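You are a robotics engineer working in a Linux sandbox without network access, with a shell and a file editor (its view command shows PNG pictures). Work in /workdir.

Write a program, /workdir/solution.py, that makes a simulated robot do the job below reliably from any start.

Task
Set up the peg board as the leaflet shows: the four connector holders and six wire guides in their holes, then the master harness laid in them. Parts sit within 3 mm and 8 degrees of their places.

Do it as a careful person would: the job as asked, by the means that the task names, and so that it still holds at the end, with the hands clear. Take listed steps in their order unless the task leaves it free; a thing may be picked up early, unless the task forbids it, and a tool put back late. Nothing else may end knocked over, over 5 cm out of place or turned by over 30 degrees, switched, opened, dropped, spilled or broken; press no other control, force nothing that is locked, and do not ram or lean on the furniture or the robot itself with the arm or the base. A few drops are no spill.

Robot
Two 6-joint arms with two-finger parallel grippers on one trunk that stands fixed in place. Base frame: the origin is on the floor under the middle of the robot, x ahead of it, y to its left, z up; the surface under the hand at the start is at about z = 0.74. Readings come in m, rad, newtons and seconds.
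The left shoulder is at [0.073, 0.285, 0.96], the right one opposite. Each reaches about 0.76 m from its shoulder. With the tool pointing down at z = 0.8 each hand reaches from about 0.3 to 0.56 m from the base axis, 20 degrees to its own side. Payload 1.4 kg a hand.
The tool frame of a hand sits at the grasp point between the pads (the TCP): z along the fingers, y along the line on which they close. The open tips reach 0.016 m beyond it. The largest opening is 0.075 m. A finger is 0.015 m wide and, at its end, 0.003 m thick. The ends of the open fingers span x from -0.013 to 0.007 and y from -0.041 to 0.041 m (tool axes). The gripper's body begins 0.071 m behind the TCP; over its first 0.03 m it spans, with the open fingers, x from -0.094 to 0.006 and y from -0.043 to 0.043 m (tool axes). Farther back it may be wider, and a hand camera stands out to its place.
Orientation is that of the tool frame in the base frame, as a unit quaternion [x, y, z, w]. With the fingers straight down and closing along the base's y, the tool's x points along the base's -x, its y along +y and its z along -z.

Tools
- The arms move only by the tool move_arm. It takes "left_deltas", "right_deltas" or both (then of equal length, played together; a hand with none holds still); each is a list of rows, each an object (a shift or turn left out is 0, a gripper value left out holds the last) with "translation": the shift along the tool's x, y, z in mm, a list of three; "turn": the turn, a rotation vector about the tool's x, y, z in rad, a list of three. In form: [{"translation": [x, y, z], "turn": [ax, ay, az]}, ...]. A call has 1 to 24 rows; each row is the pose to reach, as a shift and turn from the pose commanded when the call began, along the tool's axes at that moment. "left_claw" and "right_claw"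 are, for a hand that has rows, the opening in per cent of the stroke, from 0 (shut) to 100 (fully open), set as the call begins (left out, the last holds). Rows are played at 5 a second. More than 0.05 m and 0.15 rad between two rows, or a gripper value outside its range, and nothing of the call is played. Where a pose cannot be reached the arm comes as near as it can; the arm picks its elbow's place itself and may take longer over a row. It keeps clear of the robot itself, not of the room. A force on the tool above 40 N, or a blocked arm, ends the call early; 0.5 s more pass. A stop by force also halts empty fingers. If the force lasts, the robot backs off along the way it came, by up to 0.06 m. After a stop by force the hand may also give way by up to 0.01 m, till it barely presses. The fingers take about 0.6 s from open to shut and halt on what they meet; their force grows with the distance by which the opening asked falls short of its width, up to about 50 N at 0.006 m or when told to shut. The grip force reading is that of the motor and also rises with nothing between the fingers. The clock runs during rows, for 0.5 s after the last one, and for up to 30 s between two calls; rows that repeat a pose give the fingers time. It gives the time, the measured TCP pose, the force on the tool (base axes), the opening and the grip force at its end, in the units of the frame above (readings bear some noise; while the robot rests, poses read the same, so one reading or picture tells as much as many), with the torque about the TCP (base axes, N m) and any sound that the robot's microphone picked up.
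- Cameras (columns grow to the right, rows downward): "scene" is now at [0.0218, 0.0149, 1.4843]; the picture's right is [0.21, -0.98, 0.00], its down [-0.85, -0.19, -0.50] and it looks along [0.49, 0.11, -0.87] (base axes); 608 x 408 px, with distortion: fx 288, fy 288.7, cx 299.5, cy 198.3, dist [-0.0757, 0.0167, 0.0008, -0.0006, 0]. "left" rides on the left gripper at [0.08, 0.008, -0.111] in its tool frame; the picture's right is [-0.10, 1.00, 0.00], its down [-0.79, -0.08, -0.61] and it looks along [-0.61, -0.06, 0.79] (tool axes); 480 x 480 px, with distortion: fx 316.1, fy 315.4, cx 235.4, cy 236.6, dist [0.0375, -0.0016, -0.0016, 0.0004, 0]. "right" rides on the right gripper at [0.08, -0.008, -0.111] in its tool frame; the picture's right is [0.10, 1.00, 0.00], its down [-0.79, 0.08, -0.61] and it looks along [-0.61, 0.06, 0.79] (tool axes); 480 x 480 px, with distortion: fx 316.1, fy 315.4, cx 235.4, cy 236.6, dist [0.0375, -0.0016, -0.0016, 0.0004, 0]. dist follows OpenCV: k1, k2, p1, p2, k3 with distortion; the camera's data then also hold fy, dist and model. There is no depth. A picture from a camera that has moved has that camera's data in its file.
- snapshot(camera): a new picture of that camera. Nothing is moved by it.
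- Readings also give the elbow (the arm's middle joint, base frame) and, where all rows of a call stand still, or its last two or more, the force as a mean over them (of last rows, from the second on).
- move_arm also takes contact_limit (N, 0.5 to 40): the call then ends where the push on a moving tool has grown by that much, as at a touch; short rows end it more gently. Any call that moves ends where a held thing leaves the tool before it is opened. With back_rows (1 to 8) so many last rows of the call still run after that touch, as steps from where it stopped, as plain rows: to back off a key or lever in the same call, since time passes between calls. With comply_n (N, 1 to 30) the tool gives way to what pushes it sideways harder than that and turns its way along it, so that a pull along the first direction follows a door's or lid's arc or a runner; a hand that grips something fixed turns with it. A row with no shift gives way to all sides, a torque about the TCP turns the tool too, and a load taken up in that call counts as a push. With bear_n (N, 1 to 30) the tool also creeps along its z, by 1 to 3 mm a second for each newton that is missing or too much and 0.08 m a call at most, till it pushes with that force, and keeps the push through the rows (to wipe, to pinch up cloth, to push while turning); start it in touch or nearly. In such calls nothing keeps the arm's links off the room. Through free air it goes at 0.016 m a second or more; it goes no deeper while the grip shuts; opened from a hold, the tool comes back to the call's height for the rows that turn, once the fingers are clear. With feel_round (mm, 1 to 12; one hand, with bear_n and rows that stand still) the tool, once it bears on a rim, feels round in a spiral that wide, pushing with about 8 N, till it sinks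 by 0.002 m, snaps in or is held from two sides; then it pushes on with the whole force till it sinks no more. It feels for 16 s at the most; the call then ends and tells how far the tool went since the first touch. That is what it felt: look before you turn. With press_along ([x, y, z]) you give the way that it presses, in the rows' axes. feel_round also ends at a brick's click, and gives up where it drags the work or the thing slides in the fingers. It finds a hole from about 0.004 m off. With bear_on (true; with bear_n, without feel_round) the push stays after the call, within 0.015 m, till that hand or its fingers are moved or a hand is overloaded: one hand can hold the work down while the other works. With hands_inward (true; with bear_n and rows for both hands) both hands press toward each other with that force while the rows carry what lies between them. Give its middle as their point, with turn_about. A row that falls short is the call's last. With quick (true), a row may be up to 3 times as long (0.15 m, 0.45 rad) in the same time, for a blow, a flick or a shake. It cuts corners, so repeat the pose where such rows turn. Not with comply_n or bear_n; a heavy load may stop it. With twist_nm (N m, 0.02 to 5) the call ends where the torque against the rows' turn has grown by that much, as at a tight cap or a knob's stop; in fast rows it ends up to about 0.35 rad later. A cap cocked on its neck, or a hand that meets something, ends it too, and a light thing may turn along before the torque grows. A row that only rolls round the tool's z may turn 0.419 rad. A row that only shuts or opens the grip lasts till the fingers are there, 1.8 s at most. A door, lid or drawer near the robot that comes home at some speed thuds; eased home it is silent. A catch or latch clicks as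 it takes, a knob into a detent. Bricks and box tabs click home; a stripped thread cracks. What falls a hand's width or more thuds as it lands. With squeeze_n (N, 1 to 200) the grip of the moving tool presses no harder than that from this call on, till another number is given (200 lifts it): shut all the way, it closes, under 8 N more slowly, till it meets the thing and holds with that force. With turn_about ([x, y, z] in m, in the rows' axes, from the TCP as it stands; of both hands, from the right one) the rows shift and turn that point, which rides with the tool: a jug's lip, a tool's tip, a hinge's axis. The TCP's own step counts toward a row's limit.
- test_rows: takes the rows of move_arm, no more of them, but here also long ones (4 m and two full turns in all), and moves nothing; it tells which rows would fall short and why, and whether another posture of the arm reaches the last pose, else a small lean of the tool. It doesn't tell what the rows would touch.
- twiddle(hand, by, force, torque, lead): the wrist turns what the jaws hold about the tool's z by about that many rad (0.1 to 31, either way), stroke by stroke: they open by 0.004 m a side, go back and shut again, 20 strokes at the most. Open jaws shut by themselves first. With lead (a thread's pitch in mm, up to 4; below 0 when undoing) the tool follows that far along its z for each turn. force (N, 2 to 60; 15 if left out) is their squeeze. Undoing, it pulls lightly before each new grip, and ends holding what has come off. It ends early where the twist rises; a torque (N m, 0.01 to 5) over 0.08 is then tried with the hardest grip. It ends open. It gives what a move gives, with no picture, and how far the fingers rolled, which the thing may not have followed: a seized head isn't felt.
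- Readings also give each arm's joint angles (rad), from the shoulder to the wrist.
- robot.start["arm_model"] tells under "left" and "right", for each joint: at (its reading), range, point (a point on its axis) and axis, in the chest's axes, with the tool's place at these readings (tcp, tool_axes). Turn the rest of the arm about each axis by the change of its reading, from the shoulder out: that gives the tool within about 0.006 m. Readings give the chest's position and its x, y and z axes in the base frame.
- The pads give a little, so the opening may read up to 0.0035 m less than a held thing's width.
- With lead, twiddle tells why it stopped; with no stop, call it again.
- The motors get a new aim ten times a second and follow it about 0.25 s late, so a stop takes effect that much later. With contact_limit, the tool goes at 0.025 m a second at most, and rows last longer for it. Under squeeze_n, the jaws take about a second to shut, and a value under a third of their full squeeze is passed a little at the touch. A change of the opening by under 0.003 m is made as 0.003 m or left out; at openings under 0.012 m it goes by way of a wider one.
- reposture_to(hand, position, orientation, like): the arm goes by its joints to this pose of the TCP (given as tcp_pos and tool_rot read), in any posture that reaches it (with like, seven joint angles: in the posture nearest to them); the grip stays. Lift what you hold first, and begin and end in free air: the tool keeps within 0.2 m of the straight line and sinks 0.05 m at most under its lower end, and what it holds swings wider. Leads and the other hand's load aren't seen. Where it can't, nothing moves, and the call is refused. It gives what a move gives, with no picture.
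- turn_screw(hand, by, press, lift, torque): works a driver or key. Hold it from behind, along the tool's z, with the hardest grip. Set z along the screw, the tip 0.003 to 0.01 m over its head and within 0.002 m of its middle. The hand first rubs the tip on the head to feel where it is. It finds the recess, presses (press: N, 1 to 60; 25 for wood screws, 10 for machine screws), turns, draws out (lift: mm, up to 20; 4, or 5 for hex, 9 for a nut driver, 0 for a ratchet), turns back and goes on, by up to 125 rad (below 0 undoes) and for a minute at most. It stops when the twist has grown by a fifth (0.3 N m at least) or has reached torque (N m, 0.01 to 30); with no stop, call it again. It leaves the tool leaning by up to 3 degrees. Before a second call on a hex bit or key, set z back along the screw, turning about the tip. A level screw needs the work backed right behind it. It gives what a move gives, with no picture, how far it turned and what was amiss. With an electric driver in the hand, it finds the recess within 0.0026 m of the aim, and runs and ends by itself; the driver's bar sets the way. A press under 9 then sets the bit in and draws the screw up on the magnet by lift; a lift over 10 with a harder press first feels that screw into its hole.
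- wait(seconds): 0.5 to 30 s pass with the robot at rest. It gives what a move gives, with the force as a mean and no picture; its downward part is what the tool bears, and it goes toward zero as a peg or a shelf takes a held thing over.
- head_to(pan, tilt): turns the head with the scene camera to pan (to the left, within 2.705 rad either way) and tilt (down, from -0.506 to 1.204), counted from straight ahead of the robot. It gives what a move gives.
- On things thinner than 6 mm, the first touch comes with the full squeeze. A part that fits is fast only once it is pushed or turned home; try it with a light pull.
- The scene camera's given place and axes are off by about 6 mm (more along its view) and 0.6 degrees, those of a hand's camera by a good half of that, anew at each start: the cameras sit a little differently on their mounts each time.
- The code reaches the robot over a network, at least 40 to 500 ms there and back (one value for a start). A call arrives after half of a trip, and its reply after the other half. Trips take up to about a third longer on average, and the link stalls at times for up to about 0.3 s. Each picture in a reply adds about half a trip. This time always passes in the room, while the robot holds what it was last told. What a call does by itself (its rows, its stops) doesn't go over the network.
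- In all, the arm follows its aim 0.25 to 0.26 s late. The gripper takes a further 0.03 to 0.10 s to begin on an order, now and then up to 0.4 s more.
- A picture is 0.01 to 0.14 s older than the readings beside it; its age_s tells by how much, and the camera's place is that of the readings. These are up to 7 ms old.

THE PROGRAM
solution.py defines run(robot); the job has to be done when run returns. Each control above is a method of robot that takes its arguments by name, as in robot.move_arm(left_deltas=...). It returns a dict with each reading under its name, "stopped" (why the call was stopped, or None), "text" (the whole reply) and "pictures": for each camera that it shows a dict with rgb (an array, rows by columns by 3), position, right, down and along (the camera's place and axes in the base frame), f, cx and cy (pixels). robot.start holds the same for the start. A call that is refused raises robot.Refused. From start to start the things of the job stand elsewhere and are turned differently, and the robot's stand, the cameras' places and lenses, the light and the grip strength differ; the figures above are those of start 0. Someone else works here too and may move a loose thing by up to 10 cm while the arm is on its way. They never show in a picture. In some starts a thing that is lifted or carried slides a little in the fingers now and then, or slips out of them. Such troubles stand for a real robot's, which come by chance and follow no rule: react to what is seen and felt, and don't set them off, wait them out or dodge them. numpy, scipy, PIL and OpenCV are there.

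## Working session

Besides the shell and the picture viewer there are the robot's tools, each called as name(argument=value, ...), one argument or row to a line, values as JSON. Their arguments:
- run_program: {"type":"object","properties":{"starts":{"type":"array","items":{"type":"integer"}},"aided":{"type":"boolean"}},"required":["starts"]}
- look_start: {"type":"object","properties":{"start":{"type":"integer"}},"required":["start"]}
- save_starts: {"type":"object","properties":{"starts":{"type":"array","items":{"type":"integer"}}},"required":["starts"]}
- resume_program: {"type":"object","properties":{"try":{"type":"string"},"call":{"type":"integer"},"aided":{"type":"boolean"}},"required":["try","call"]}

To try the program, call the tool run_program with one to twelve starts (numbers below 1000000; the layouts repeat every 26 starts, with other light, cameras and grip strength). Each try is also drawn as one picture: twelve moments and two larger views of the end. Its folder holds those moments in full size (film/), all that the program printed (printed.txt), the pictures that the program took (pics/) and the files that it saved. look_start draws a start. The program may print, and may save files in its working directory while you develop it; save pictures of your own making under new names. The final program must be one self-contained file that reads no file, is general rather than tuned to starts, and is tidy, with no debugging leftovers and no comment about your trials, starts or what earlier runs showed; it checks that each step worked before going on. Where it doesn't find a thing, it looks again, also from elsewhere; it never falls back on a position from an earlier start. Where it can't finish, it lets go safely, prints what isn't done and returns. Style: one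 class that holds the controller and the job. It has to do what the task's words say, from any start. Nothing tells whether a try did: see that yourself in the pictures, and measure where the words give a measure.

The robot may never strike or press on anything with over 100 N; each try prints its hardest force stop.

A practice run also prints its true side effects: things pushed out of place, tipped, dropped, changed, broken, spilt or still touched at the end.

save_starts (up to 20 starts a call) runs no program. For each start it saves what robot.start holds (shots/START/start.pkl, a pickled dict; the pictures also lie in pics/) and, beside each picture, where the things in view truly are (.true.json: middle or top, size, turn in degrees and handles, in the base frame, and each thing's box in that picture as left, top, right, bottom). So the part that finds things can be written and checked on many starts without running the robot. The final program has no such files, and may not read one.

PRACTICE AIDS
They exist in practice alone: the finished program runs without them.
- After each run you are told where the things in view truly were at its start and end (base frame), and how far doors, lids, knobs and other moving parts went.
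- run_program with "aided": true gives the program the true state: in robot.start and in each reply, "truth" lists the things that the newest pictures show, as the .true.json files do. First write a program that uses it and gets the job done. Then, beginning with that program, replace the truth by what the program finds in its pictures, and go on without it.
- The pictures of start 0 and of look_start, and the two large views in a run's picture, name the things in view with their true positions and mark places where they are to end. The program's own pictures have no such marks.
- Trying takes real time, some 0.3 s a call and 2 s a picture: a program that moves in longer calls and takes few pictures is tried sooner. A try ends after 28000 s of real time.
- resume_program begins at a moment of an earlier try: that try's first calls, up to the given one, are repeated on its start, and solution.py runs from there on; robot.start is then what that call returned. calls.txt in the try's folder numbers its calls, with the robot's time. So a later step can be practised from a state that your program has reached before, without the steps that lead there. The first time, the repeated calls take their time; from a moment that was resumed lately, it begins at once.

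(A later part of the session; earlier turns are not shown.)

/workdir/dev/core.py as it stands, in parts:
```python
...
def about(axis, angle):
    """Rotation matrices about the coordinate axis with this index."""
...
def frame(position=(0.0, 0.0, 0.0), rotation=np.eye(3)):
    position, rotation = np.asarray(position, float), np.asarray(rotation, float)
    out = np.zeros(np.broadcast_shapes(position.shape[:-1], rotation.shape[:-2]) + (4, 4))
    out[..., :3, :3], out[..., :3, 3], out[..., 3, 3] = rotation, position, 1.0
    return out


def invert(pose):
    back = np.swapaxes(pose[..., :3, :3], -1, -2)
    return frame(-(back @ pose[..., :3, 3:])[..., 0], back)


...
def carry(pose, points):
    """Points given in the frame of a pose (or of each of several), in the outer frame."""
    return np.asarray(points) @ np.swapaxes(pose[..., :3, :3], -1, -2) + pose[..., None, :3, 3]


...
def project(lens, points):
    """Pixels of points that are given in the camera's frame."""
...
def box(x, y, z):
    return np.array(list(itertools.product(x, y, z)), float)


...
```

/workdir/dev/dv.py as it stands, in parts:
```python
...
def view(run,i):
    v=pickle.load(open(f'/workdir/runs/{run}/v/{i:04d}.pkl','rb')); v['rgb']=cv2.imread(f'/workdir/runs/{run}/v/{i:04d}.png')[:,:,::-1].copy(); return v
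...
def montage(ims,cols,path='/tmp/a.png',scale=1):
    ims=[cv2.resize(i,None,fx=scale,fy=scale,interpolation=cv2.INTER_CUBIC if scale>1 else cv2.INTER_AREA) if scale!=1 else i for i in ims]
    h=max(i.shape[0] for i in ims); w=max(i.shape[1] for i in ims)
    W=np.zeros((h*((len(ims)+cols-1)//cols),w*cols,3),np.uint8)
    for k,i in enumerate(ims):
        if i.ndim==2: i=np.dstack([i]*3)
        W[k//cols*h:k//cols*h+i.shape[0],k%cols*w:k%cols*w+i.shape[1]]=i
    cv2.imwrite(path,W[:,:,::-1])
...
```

View /tmp/a.png

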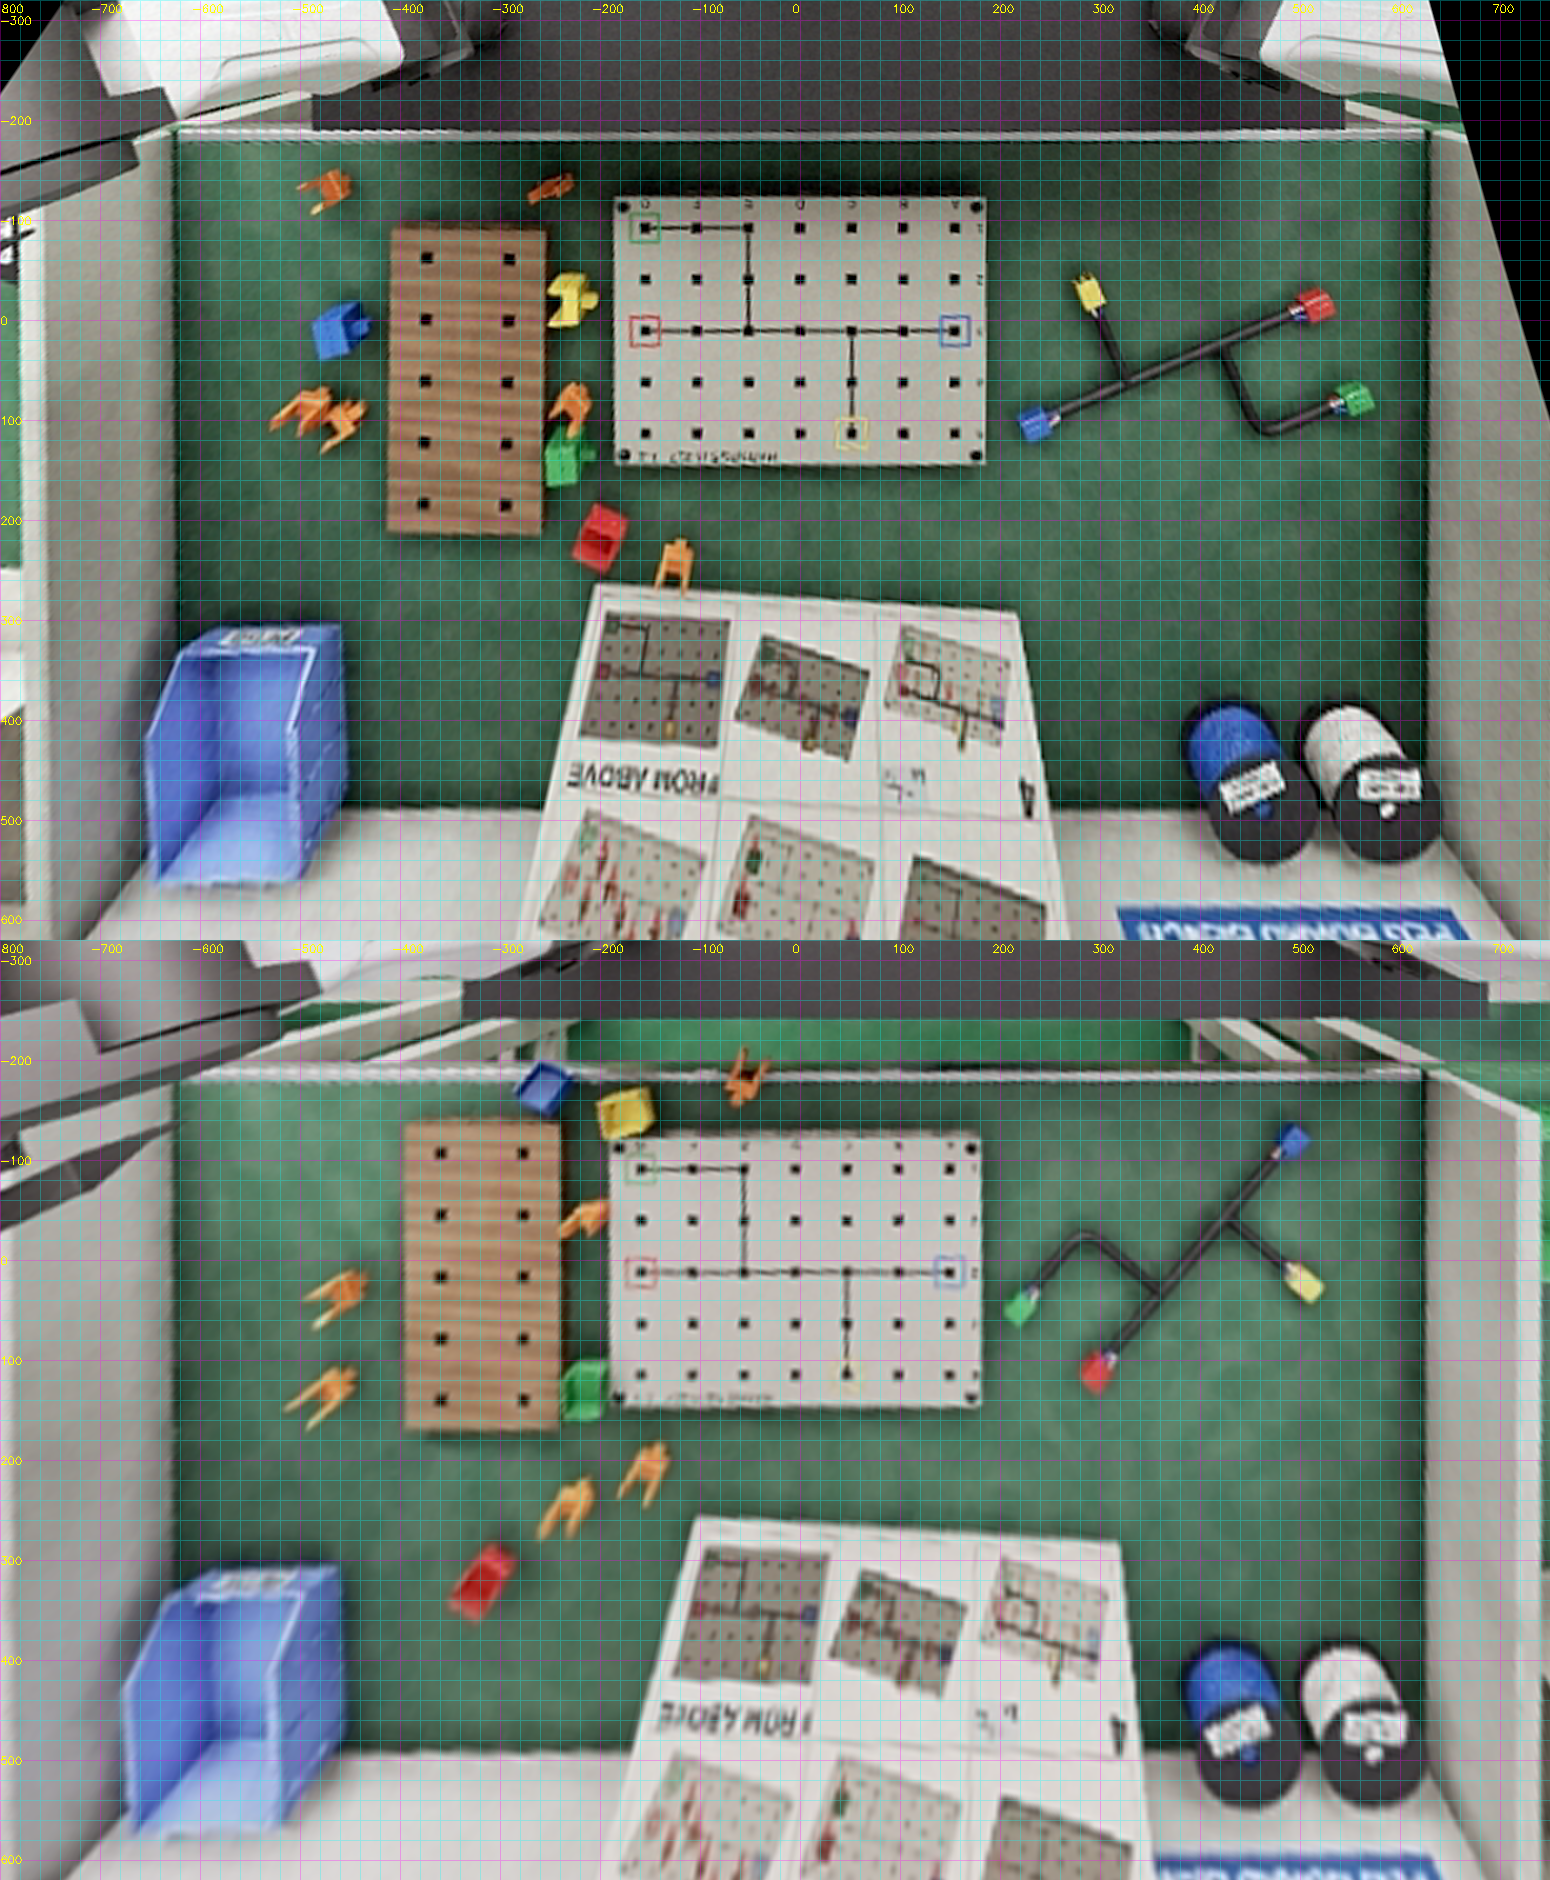

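```bash
cd /workdir/dev; cat > t9.py <<'EOF'
from dv import *
def wire(im,v,T,x,y,z,c,S):
    C=box(x,y,z)
    for i in range(8):
        for j in range(i):
            if bin(i^j).count('1')==1:
                P=carry(T,np.linspace(C[i],C[j],40)); L=carry(invert(v['pose']),P); ok=(L[:,2]>0.03)&(np.hypot(L[:,0],L[:,1])<1.5*L[:,2])
                if ok.sum()>1: cv2.polylines(im,[np.round(((project(v,L[ok])+.5)*S-.5)*8).astype(np.int32)],False,c,1,cv2.LINE_AA,3)
def show(v,S=1.6,lf=None):
    im=cv2.resize(v['rgb'],None,fx=S,fy=S,interpolation=cv2.INTER_CUBIC); B=v['board']@frame([0,0,-0.021])
    wire(im,v,B,(-.19,.49),(-.64,-.626),(0,.16),(255,0,0),S); wire(im,v,B,(-.19,.49),(.626,.64),(0,.16),(255,0,0),S); wire(im,v,B,(.49,.5),(-.64,.64),(0,.16),(255,0,0),S)
    wire(im,v,B,(-.19,-.18),(-.64,.64),(0,.005),(255,255,0),S); wire(im,v,B,(.305,.47),(-.6,-.455),(0,.08),(255,0,255),S)
    wire(im,v,np.eye(4),(-.2,.16),(-.41,.41),(.8,.893),(0,255,255),S)
    if lf: wire(im,v,B@frame([lf[0],lf[1],0],about(2,np.radians(lf[2]))@about(1,np.radians(22))),(0,.005),(-.21,.21),(0,.29),(255,128,0),S)
    return im
if __name__=='__main__':
    montage([show(view('008_start11',2),lf=(.278,.007,-4)),show(view('008_start8',2),lf=(.268,.108,-3.5)),show(view('007_start11',17),lf=(.278,.007,-4)),show(view('008_start11',13),lf=(.278,.007,-4))],2)
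EOF
python3 t9.py
```

```text
(no output)
```

View /tmp/a.png

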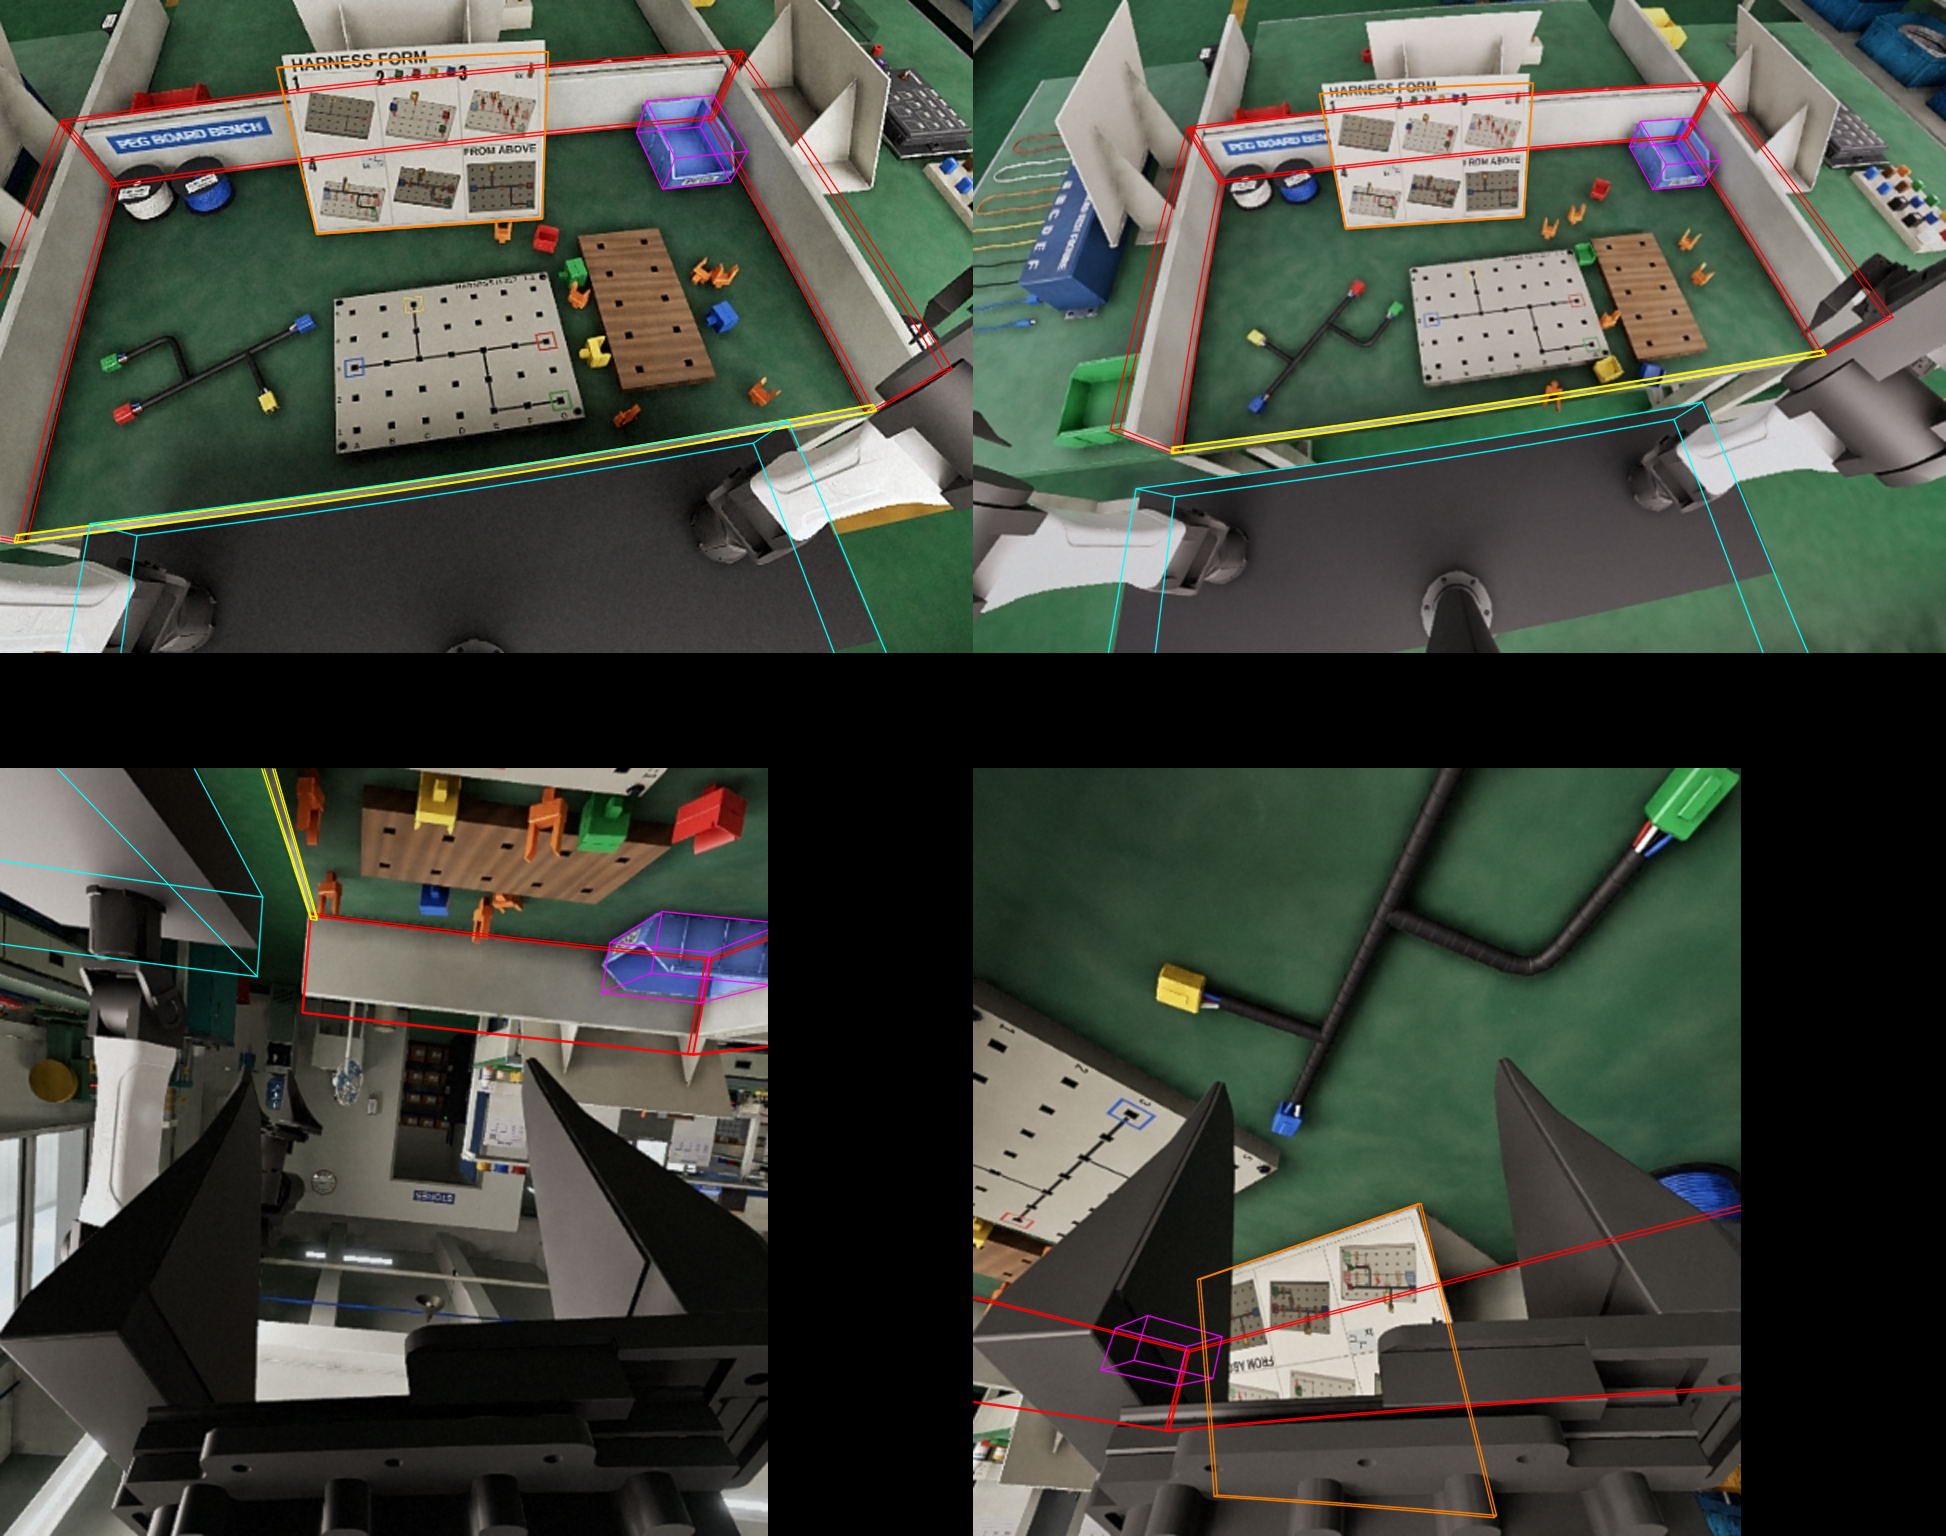

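```bash
cd /workdir/dev; ls -la . src; cat src/00_head.py
```

```text
.:
total 156
drwxr-xr-x 4 agent agent  4096 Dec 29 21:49 .
drwxr-xr-x 7 agent agent  4096 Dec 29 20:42 ..
drwxr-xr-x 2 agent agent  4096 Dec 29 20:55 __pycache__
-rw-r--r-- 1 agent agent   364 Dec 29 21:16 build.py
-rw-r--r-- 1 agent agent  3767 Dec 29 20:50 cal.py
-rw-r--r-- 1 agent agent  2290 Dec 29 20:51 cal2.py
-rw-r--r-- 1 agent agent   714 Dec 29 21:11 cal3.py
-rw-r--r-- 1 agent agent  2421 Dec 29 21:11 cal4.py
-rw-r--r-- 1 agent agent 30098 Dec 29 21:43 core.py
-rw-r--r-- 1 agent agent  2744 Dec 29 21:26 dv.py
-rw-r--r-- 1 agent agent  2607 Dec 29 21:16 exp1.py
-rw-r--r-- 1 agent agent  3959 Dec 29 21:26 exp2.py
-rw-r--r-- 1 agent agent  1497 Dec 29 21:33 exp3.py
-rw-r--r-- 1 agent agent   575 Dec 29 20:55 fr.py
-rw-r--r-- 1 agent agent  1412 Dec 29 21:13 fr2.py
-rw-r--r-- 1 agent agent  1392 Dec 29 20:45 k0.py
-rw-r--r-- 1 agent agent  2696 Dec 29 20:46 kin.py
-rw-r--r-- 1 agent agent   861 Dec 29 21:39 plot.py
-rw-r--r-- 1 agent agent  1835 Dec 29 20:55 rec.py
-rw-r--r-- 1 agent agent  1465 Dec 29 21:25 spy.py
drwxr-xr-x 2 agent agent  4096 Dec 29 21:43 src
-rw-r--r-- 1 agent agent  1595 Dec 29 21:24 t1.py
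-rw-r--r-- 1 agent agent  1282 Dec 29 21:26 t2.py
-rw-r--r-- 1 agent agent   936 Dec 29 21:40 t3.py
-rw-r--r-- 1 agent agent   872 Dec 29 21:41 t4.py
-rw-r--r-- 1 agent agent  5074 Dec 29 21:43 t5.py
-rw-r--r-- 1 agent agent  3108 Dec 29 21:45 t6.py
-rw-r--r-- 1 agent agent   627 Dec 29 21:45 t7.py
-rw-r--r-- 1 agent agent   623 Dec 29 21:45 t8.py
-rw-r--r-- 1 agent agent  1302 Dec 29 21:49 t9.py
-rw-r--r-- 1 agent agent   919 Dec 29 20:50 util.py

src:
total 48
drwxr-xr-x 2 agent agent  4096 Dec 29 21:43 .
drwxr-xr-x 4 agent agent  4096 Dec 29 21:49 ..
-rw-r--r-- 1 agent agent  9567 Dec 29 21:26 00_head.py
-rw-r--r-- 1 agent agent  3008 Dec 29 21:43 10_shapes.py
-rw-r--r-- 1 agent agent   777 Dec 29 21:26 30_class.py
-rw-r--r-- 1 agent agent  5367 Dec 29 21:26 31_arm.py
-rw-r--r-- 1 agent agent 11379 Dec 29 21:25 32_board.py
"""Sets up the harness peg board: four connector holders, six wire guides, then the master harness.

All places are kept in a world frame that is tied to the board. The board's holes serve as a
calibration target for the arms, parts are found by fitting their shapes to the hand cameras'
pictures, and a grasp planner turns lying parts upright, by way of a spare hole where needed.
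"""
import itertools

import cv2
import numpy as np
from scipy.spatial import ConvexHull, cKDTree
from scipy.spatial.transform import Rotation

cv2.setNumThreads(1)

HANDS = ("right", "left")
SIDE = {"right": 1.0, "left": -1.0}
EX, EY, EZ = np.eye(3)
DOWN = np.diag([-1.0, 1.0, -1.0])

# The arm: joint ranges, the TCP as seen from the wrist's centre, and the posture out of the way.
JOINT_LOW = np.array([-1.9, -1.535, 0.035, -1.535, 0.035, -2.059])
JOINT_HIGH = np.array([1.9, 2.059, 3.054, 1.535, 3.106, 2.059])
WRIST_TO_TCP = np.array([0.044, 0.0, 0.1663])
PARKED = np.array([-1.15, -0.05, 1.7, 1.3, np.pi / 2, 0.0])
FRICTION_LEAD = np.array([0.005, 0.016, 0.014, 0.011, 0.011, 0.009])
JOINT_STEP = np.array([0.0007, 0.0006, 0.0006, 0.001, 0.001, 0.002])
FULL_OPENING = 0.075
OPEN_FINGERTIPS = np.array([[0.0063, -0.039, 0.0144], [0.0063, 0.039, 0.0144]])

# Spread of the arm's unknown errors: joint zeros, camera mount, arm base, sag, play, gear ratio.
CALIBRATION_SPREAD = np.r_[0.01, 0.015, 0.015, 0.04, 0.04, 0.04, [0.015] * 3, [0.004] * 3,
                           [0.015] * 3, [0.012] * 3, 1e-6, 0.0012, 0.0008, 0.006, 0.004, 0.002,
                           0.002, 0.001, 0.0007, 0.0007, 0.0007, 0.0007, [0.004] * 6]
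CALIBRATION_MEAN = np.r_[np.zeros(18), 0.0, 0.001, 0.0, 0.01, 0.001, 0.001,
                         -0.0036, -0.001, -0.0002, -0.0008, -0.001, -0.001, np.zeros(6)]

# The board: its holes are named by column letter and row number, as printed on it.
BENCH_Z = 0.74
BOARD_Z = 0.76
PITCH = 0.05
HOLE_NAMES = [c + r for r in "12345" for c in "ABCDEFG"]
HOLE_GRID = np.array([[(r - 2) * PITCH, (3 - c) * PITCH, 0.0] for r in range(5) for c in range(7)])


def unit(v):
    v = np.asarray(v, float)
    return v / np.maximum(np.linalg.norm(v, axis=-1, keepdims=True), 1e-12)


def turn(vector):
    """Rotation matrices of rotation vectors."""
    vector = np.array(vector, float)
    return Rotation.from_rotvec(vector.reshape(-1, 3)).as_matrix().reshape(vector.shape[:-1] + (3, 3))


def turn_vector(matrix):
    matrix = np.array(matrix, float)
    return Rotation.from_matrix(matrix.reshape(-1, 3, 3)).as_rotvec().reshape(matrix.shape[:-2] + (3,))


def about(axis, angle):
    """Rotation matrices about the coordinate axis with this index."""
    angle = np.asarray(angle, float)
    i, j = (axis + 1) % 3, (axis + 2) % 3
    out = np.zeros(angle.shape + (3, 3))
    out[..., axis, axis] = 1.0
    out[..., i, i] = out[..., j, j] = np.cos(angle)
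    out[..., j, i] = np.sin(angle)
    out[..., i, j] = -out[..., j, i]
    return out


def frame(position=(0.0, 0.0, 0.0), rotation=np.eye(3)):
    position, rotation = np.asarray(position, float), np.asarray(rotation, float)
    out = np.zeros(np.broadcast_shapes(position.shape[:-1], rotation.shape[:-2]) + (4, 4))
    out[..., :3, :3], out[..., :3, 3], out[..., 3, 3] = rotation, position, 1.0
    return out


def invert(pose):
    back = np.swapaxes(pose[..., :3, :3], -1, -2)
    return frame(-(back @ pose[..., :3, 3:])[..., 0], back)


def nudge(step):
    """The pose of a step given as rotation vector and shift."""
    step = np.asarray(step, float)
    return frame(step[..., 3:], turn(step[..., :3]))


def step_between(a, b):
    """The step, in the axes of pose a, that leads to pose b."""
    delta = invert(a) @ b
    return np.concatenate([turn_vector(delta[..., :3, :3]), delta[..., :3, 3]], -1)


def carry(pose, points):
    """Points given in the frame of a pose (or of each of several), in the outer frame."""
    return np.asarray(points) @ np.swapaxes(pose[..., :3, :3], -1, -2) + pose[..., None, :3, 3]


def shifted(pose, shift):
    return frame(shift) @ pose


def arm_chain(hand, q):
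    """Tool pose, and a point on and the direction of each joint's axis, at joint angles q."""
    q, side = np.asarray(q, float), SIDE[hand]
    plane = about(2, side * q[..., 0])
    upper = plane @ about(1, q[..., 1])
    fore = upper @ about(1, q[..., 2] - np.pi / 2)
    wrist = fore @ about(1, q[..., 3] - np.pi / 2)
    tool = wrist @ about(0, side * (np.pi / 2 - q[..., 4])) @ about(2, -side * q[..., 5]) @ DOWN
    root = np.array([0.06, -0.3 * side, 0.96]) + 0.0 * plane[..., 0]
    shoulder = root + 0.02 * plane[..., 0]
    elbow = shoulder + 0.264 * upper[..., 2]
    knuckle = elbow + fore @ [0.245, 0.0, 0.06]
    centre = knuckle - 0.074 * wrist[..., 2]
    points = np.stack([root, shoulder, elbow, knuckle, centre, centre], -2)
    across = plane[..., 1]
    axes = np.stack([side * plane[..., 2], across, across, across, -side * wrist[..., 0], side * tool[..., 2]], -2)
    return frame(centre + tool @ WRIST_TO_TCP, tool), points, axes


def arm_jacobian(hand, q):
    tool, points, axes = arm_chain(hand, q)
    return np.vstack([np.cross(axes, tool[:3, 3] - points).T, axes.T])


def arm_joints(hand, tool):
    """Joint angles, elbow up, for tool poses; beyond the reach the elbow's angle leaves its range."""
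    side, rotation = SIDE[hand], tool[..., :3, :3]
    centre = tool[..., :3, 3] - rotation @ WRIST_TO_TCP - [0.06, -0.3 * side, 0.96]
    heading = np.arctan2(centre[..., 1], centre[..., 0])
    local = about(2, -heading) @ rotation
    sway = np.arcsin(np.clip(-local[..., 1, 2], -1, 1))
    pitch = np.arctan2(-local[..., 0, 2], -local[..., 2, 2])
    rest = about(0, sway) @ about(1, -pitch) @ local @ DOWN
    roll = -np.arctan2(rest[..., 1, 0], rest[..., 0, 0])
    out = np.hypot(centre[..., 0], centre[..., 1]) - 0.02 + 0.074 * np.sin(pitch)
    up = centre[..., 2] + 0.074 * np.cos(pitch)
    upper, fore = 0.264, np.hypot(0.245, 0.06)
    cosine = (out ** 2 + up ** 2 - upper ** 2 - fore ** 2) / (2 * upper * fore)
    bend = np.arccos(np.clip(cosine, -1, 1))
    q1 = np.arctan2(out, up) - np.arctan2(fore * np.sin(bend), upper + fore * np.cos(bend))
    q2 = bend + np.arctan2(0.06, 0.245)
    q3 = (pitch - q1 - q2) % (2 * np.pi) - np.pi
    return np.stack([side * heading, q1, np.where(cosine > 1, -1.0, q2), q3, np.pi / 2 + side * sway, side * roll], -1)


def joint_room(q):
    """How far postures are from the joints' limits and from a stretched elbow, in rad."""
    room = np.minimum(q - JOINT_LOW, JOINT_HIGH - q).min(-1)
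    return np.minimum(room, (q[..., 2] - 0.4) / 2)


def joint_loads(tool, points, axes):
    """The torque that the arm's weight puts on each joint."""
    p = np.moveaxis(points, -2, 0)
    masses = [(1, 1.4, (p[1] + p[2]) / 2), (2, 1.0, (p[2] + p[3]) / 2), (3, 0.45, (p[3] + p[4]) / 2),
              (4, 0.4, p[4]), (5, 0.7, carry(tool, [[-0.035, 0.0, -0.09]])[..., 0, :])]
    loads = np.zeros(points.shape[:-1])
    for link, mass, centre in masses:
        lever = centre[..., None, :] - points
        torque = 9.81 * mass * (lever[..., 0] * axes[..., 1] - lever[..., 1] * axes[..., 0])
        loads += torque * (np.arange(6) <= link)
    return loads


def camera_mount(hand):
    side = SIDE[hand]
    along = unit([-0.6091, 0.0597 * side, 0.7909])
    right = unit([0.0975 * side, 0.9952, 0.0])
    down = unit(np.cross(along, right))
    return frame([0.0804, -0.008 * side, -0.111], np.array([np.cross(down, along), down, along]).T)


def calibrated_tool(hand, q, drive, errors):
    """Where the tool truly is at joint readings q, with the joints driven in directions drive."""
    zero, base, sag, play, ratio = (errors[..., i:i + 6] for i in (0, 12, 18, 24, 30))
    true_q = q + zero + sag * joint_loads(*arm_chain(hand, q)) + play * drive + ratio * (q - [0, 0.4, 1.6, 0.9, 1.57, 0])
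    pivot = frame([0.4, -0.1 * SIDE[hand], BOARD_Z])
    return pivot @ nudge(base) @ invert(pivot) @ arm_chain(hand, true_q)[0]


def calibrated_mount(hand, errors):
    return camera_mount(hand) @ nudge(errors[..., 6:12])


def project(lens, points):
    """Pixels of points that are given in the camera's frame."""
    depth = np.maximum(points[..., 2], 0.01)
    x, y = points[..., 0] / depth, points[..., 1] / depth
    k1, k2, p1, p2 = lens["dist"][:4]
    r2 = np.minimum(x * x + y * y, 3.0)
    gain = 1 + k1 * r2 + k2 * r2 * r2
    return np.stack([lens["f"] * (x * gain + 2 * p1 * x * y + p2 * (r2 + 2 * x * x)) + lens["cx"],
                     lens["fy"] * (y * gain + p1 * (r2 + 2 * y * y) + 2 * p2 * x * y) + lens["cy"]], -1)


def pixels_of(view, points):
    return project(view, carry(invert(view["pose"]), points))


def sight_lines(lens, pixels):
    """Directions, in the camera's frame, in which these pixels look."""
    matrix = np.array([[lens["f"], 0, lens["cx"]], [0, lens["fy"], lens["cy"]], [0, 0, 1.0]])
    flat = cv2.undistortPoints(np.array(pixels, float).reshape(-1, 1, 2), matrix, np.array(lens["dist"], float))
    return np.c_[flat.reshape(-1, 2), np.ones(len(flat))]


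def points_at_height(view, pixels, height):
    lines = sight_lines(view, pixels) @ view["pose"][:3, :3].T
    origin = view["pose"][:3, 3]
    return origin + lines * ((height - origin[2]) / np.minimum(lines[:, 2], -1e-3))[:, None]


def sample(image, pixels):
    """Values of a picture at fractional pixels; pixels has the shape (rows, columns, 2)."""
    return cv2.remap(image, np.ascontiguousarray(pixels, np.float32), None, cv2.INTER_LINEAR,
                     borderMode=cv2.BORDER_REPLICATE)
```

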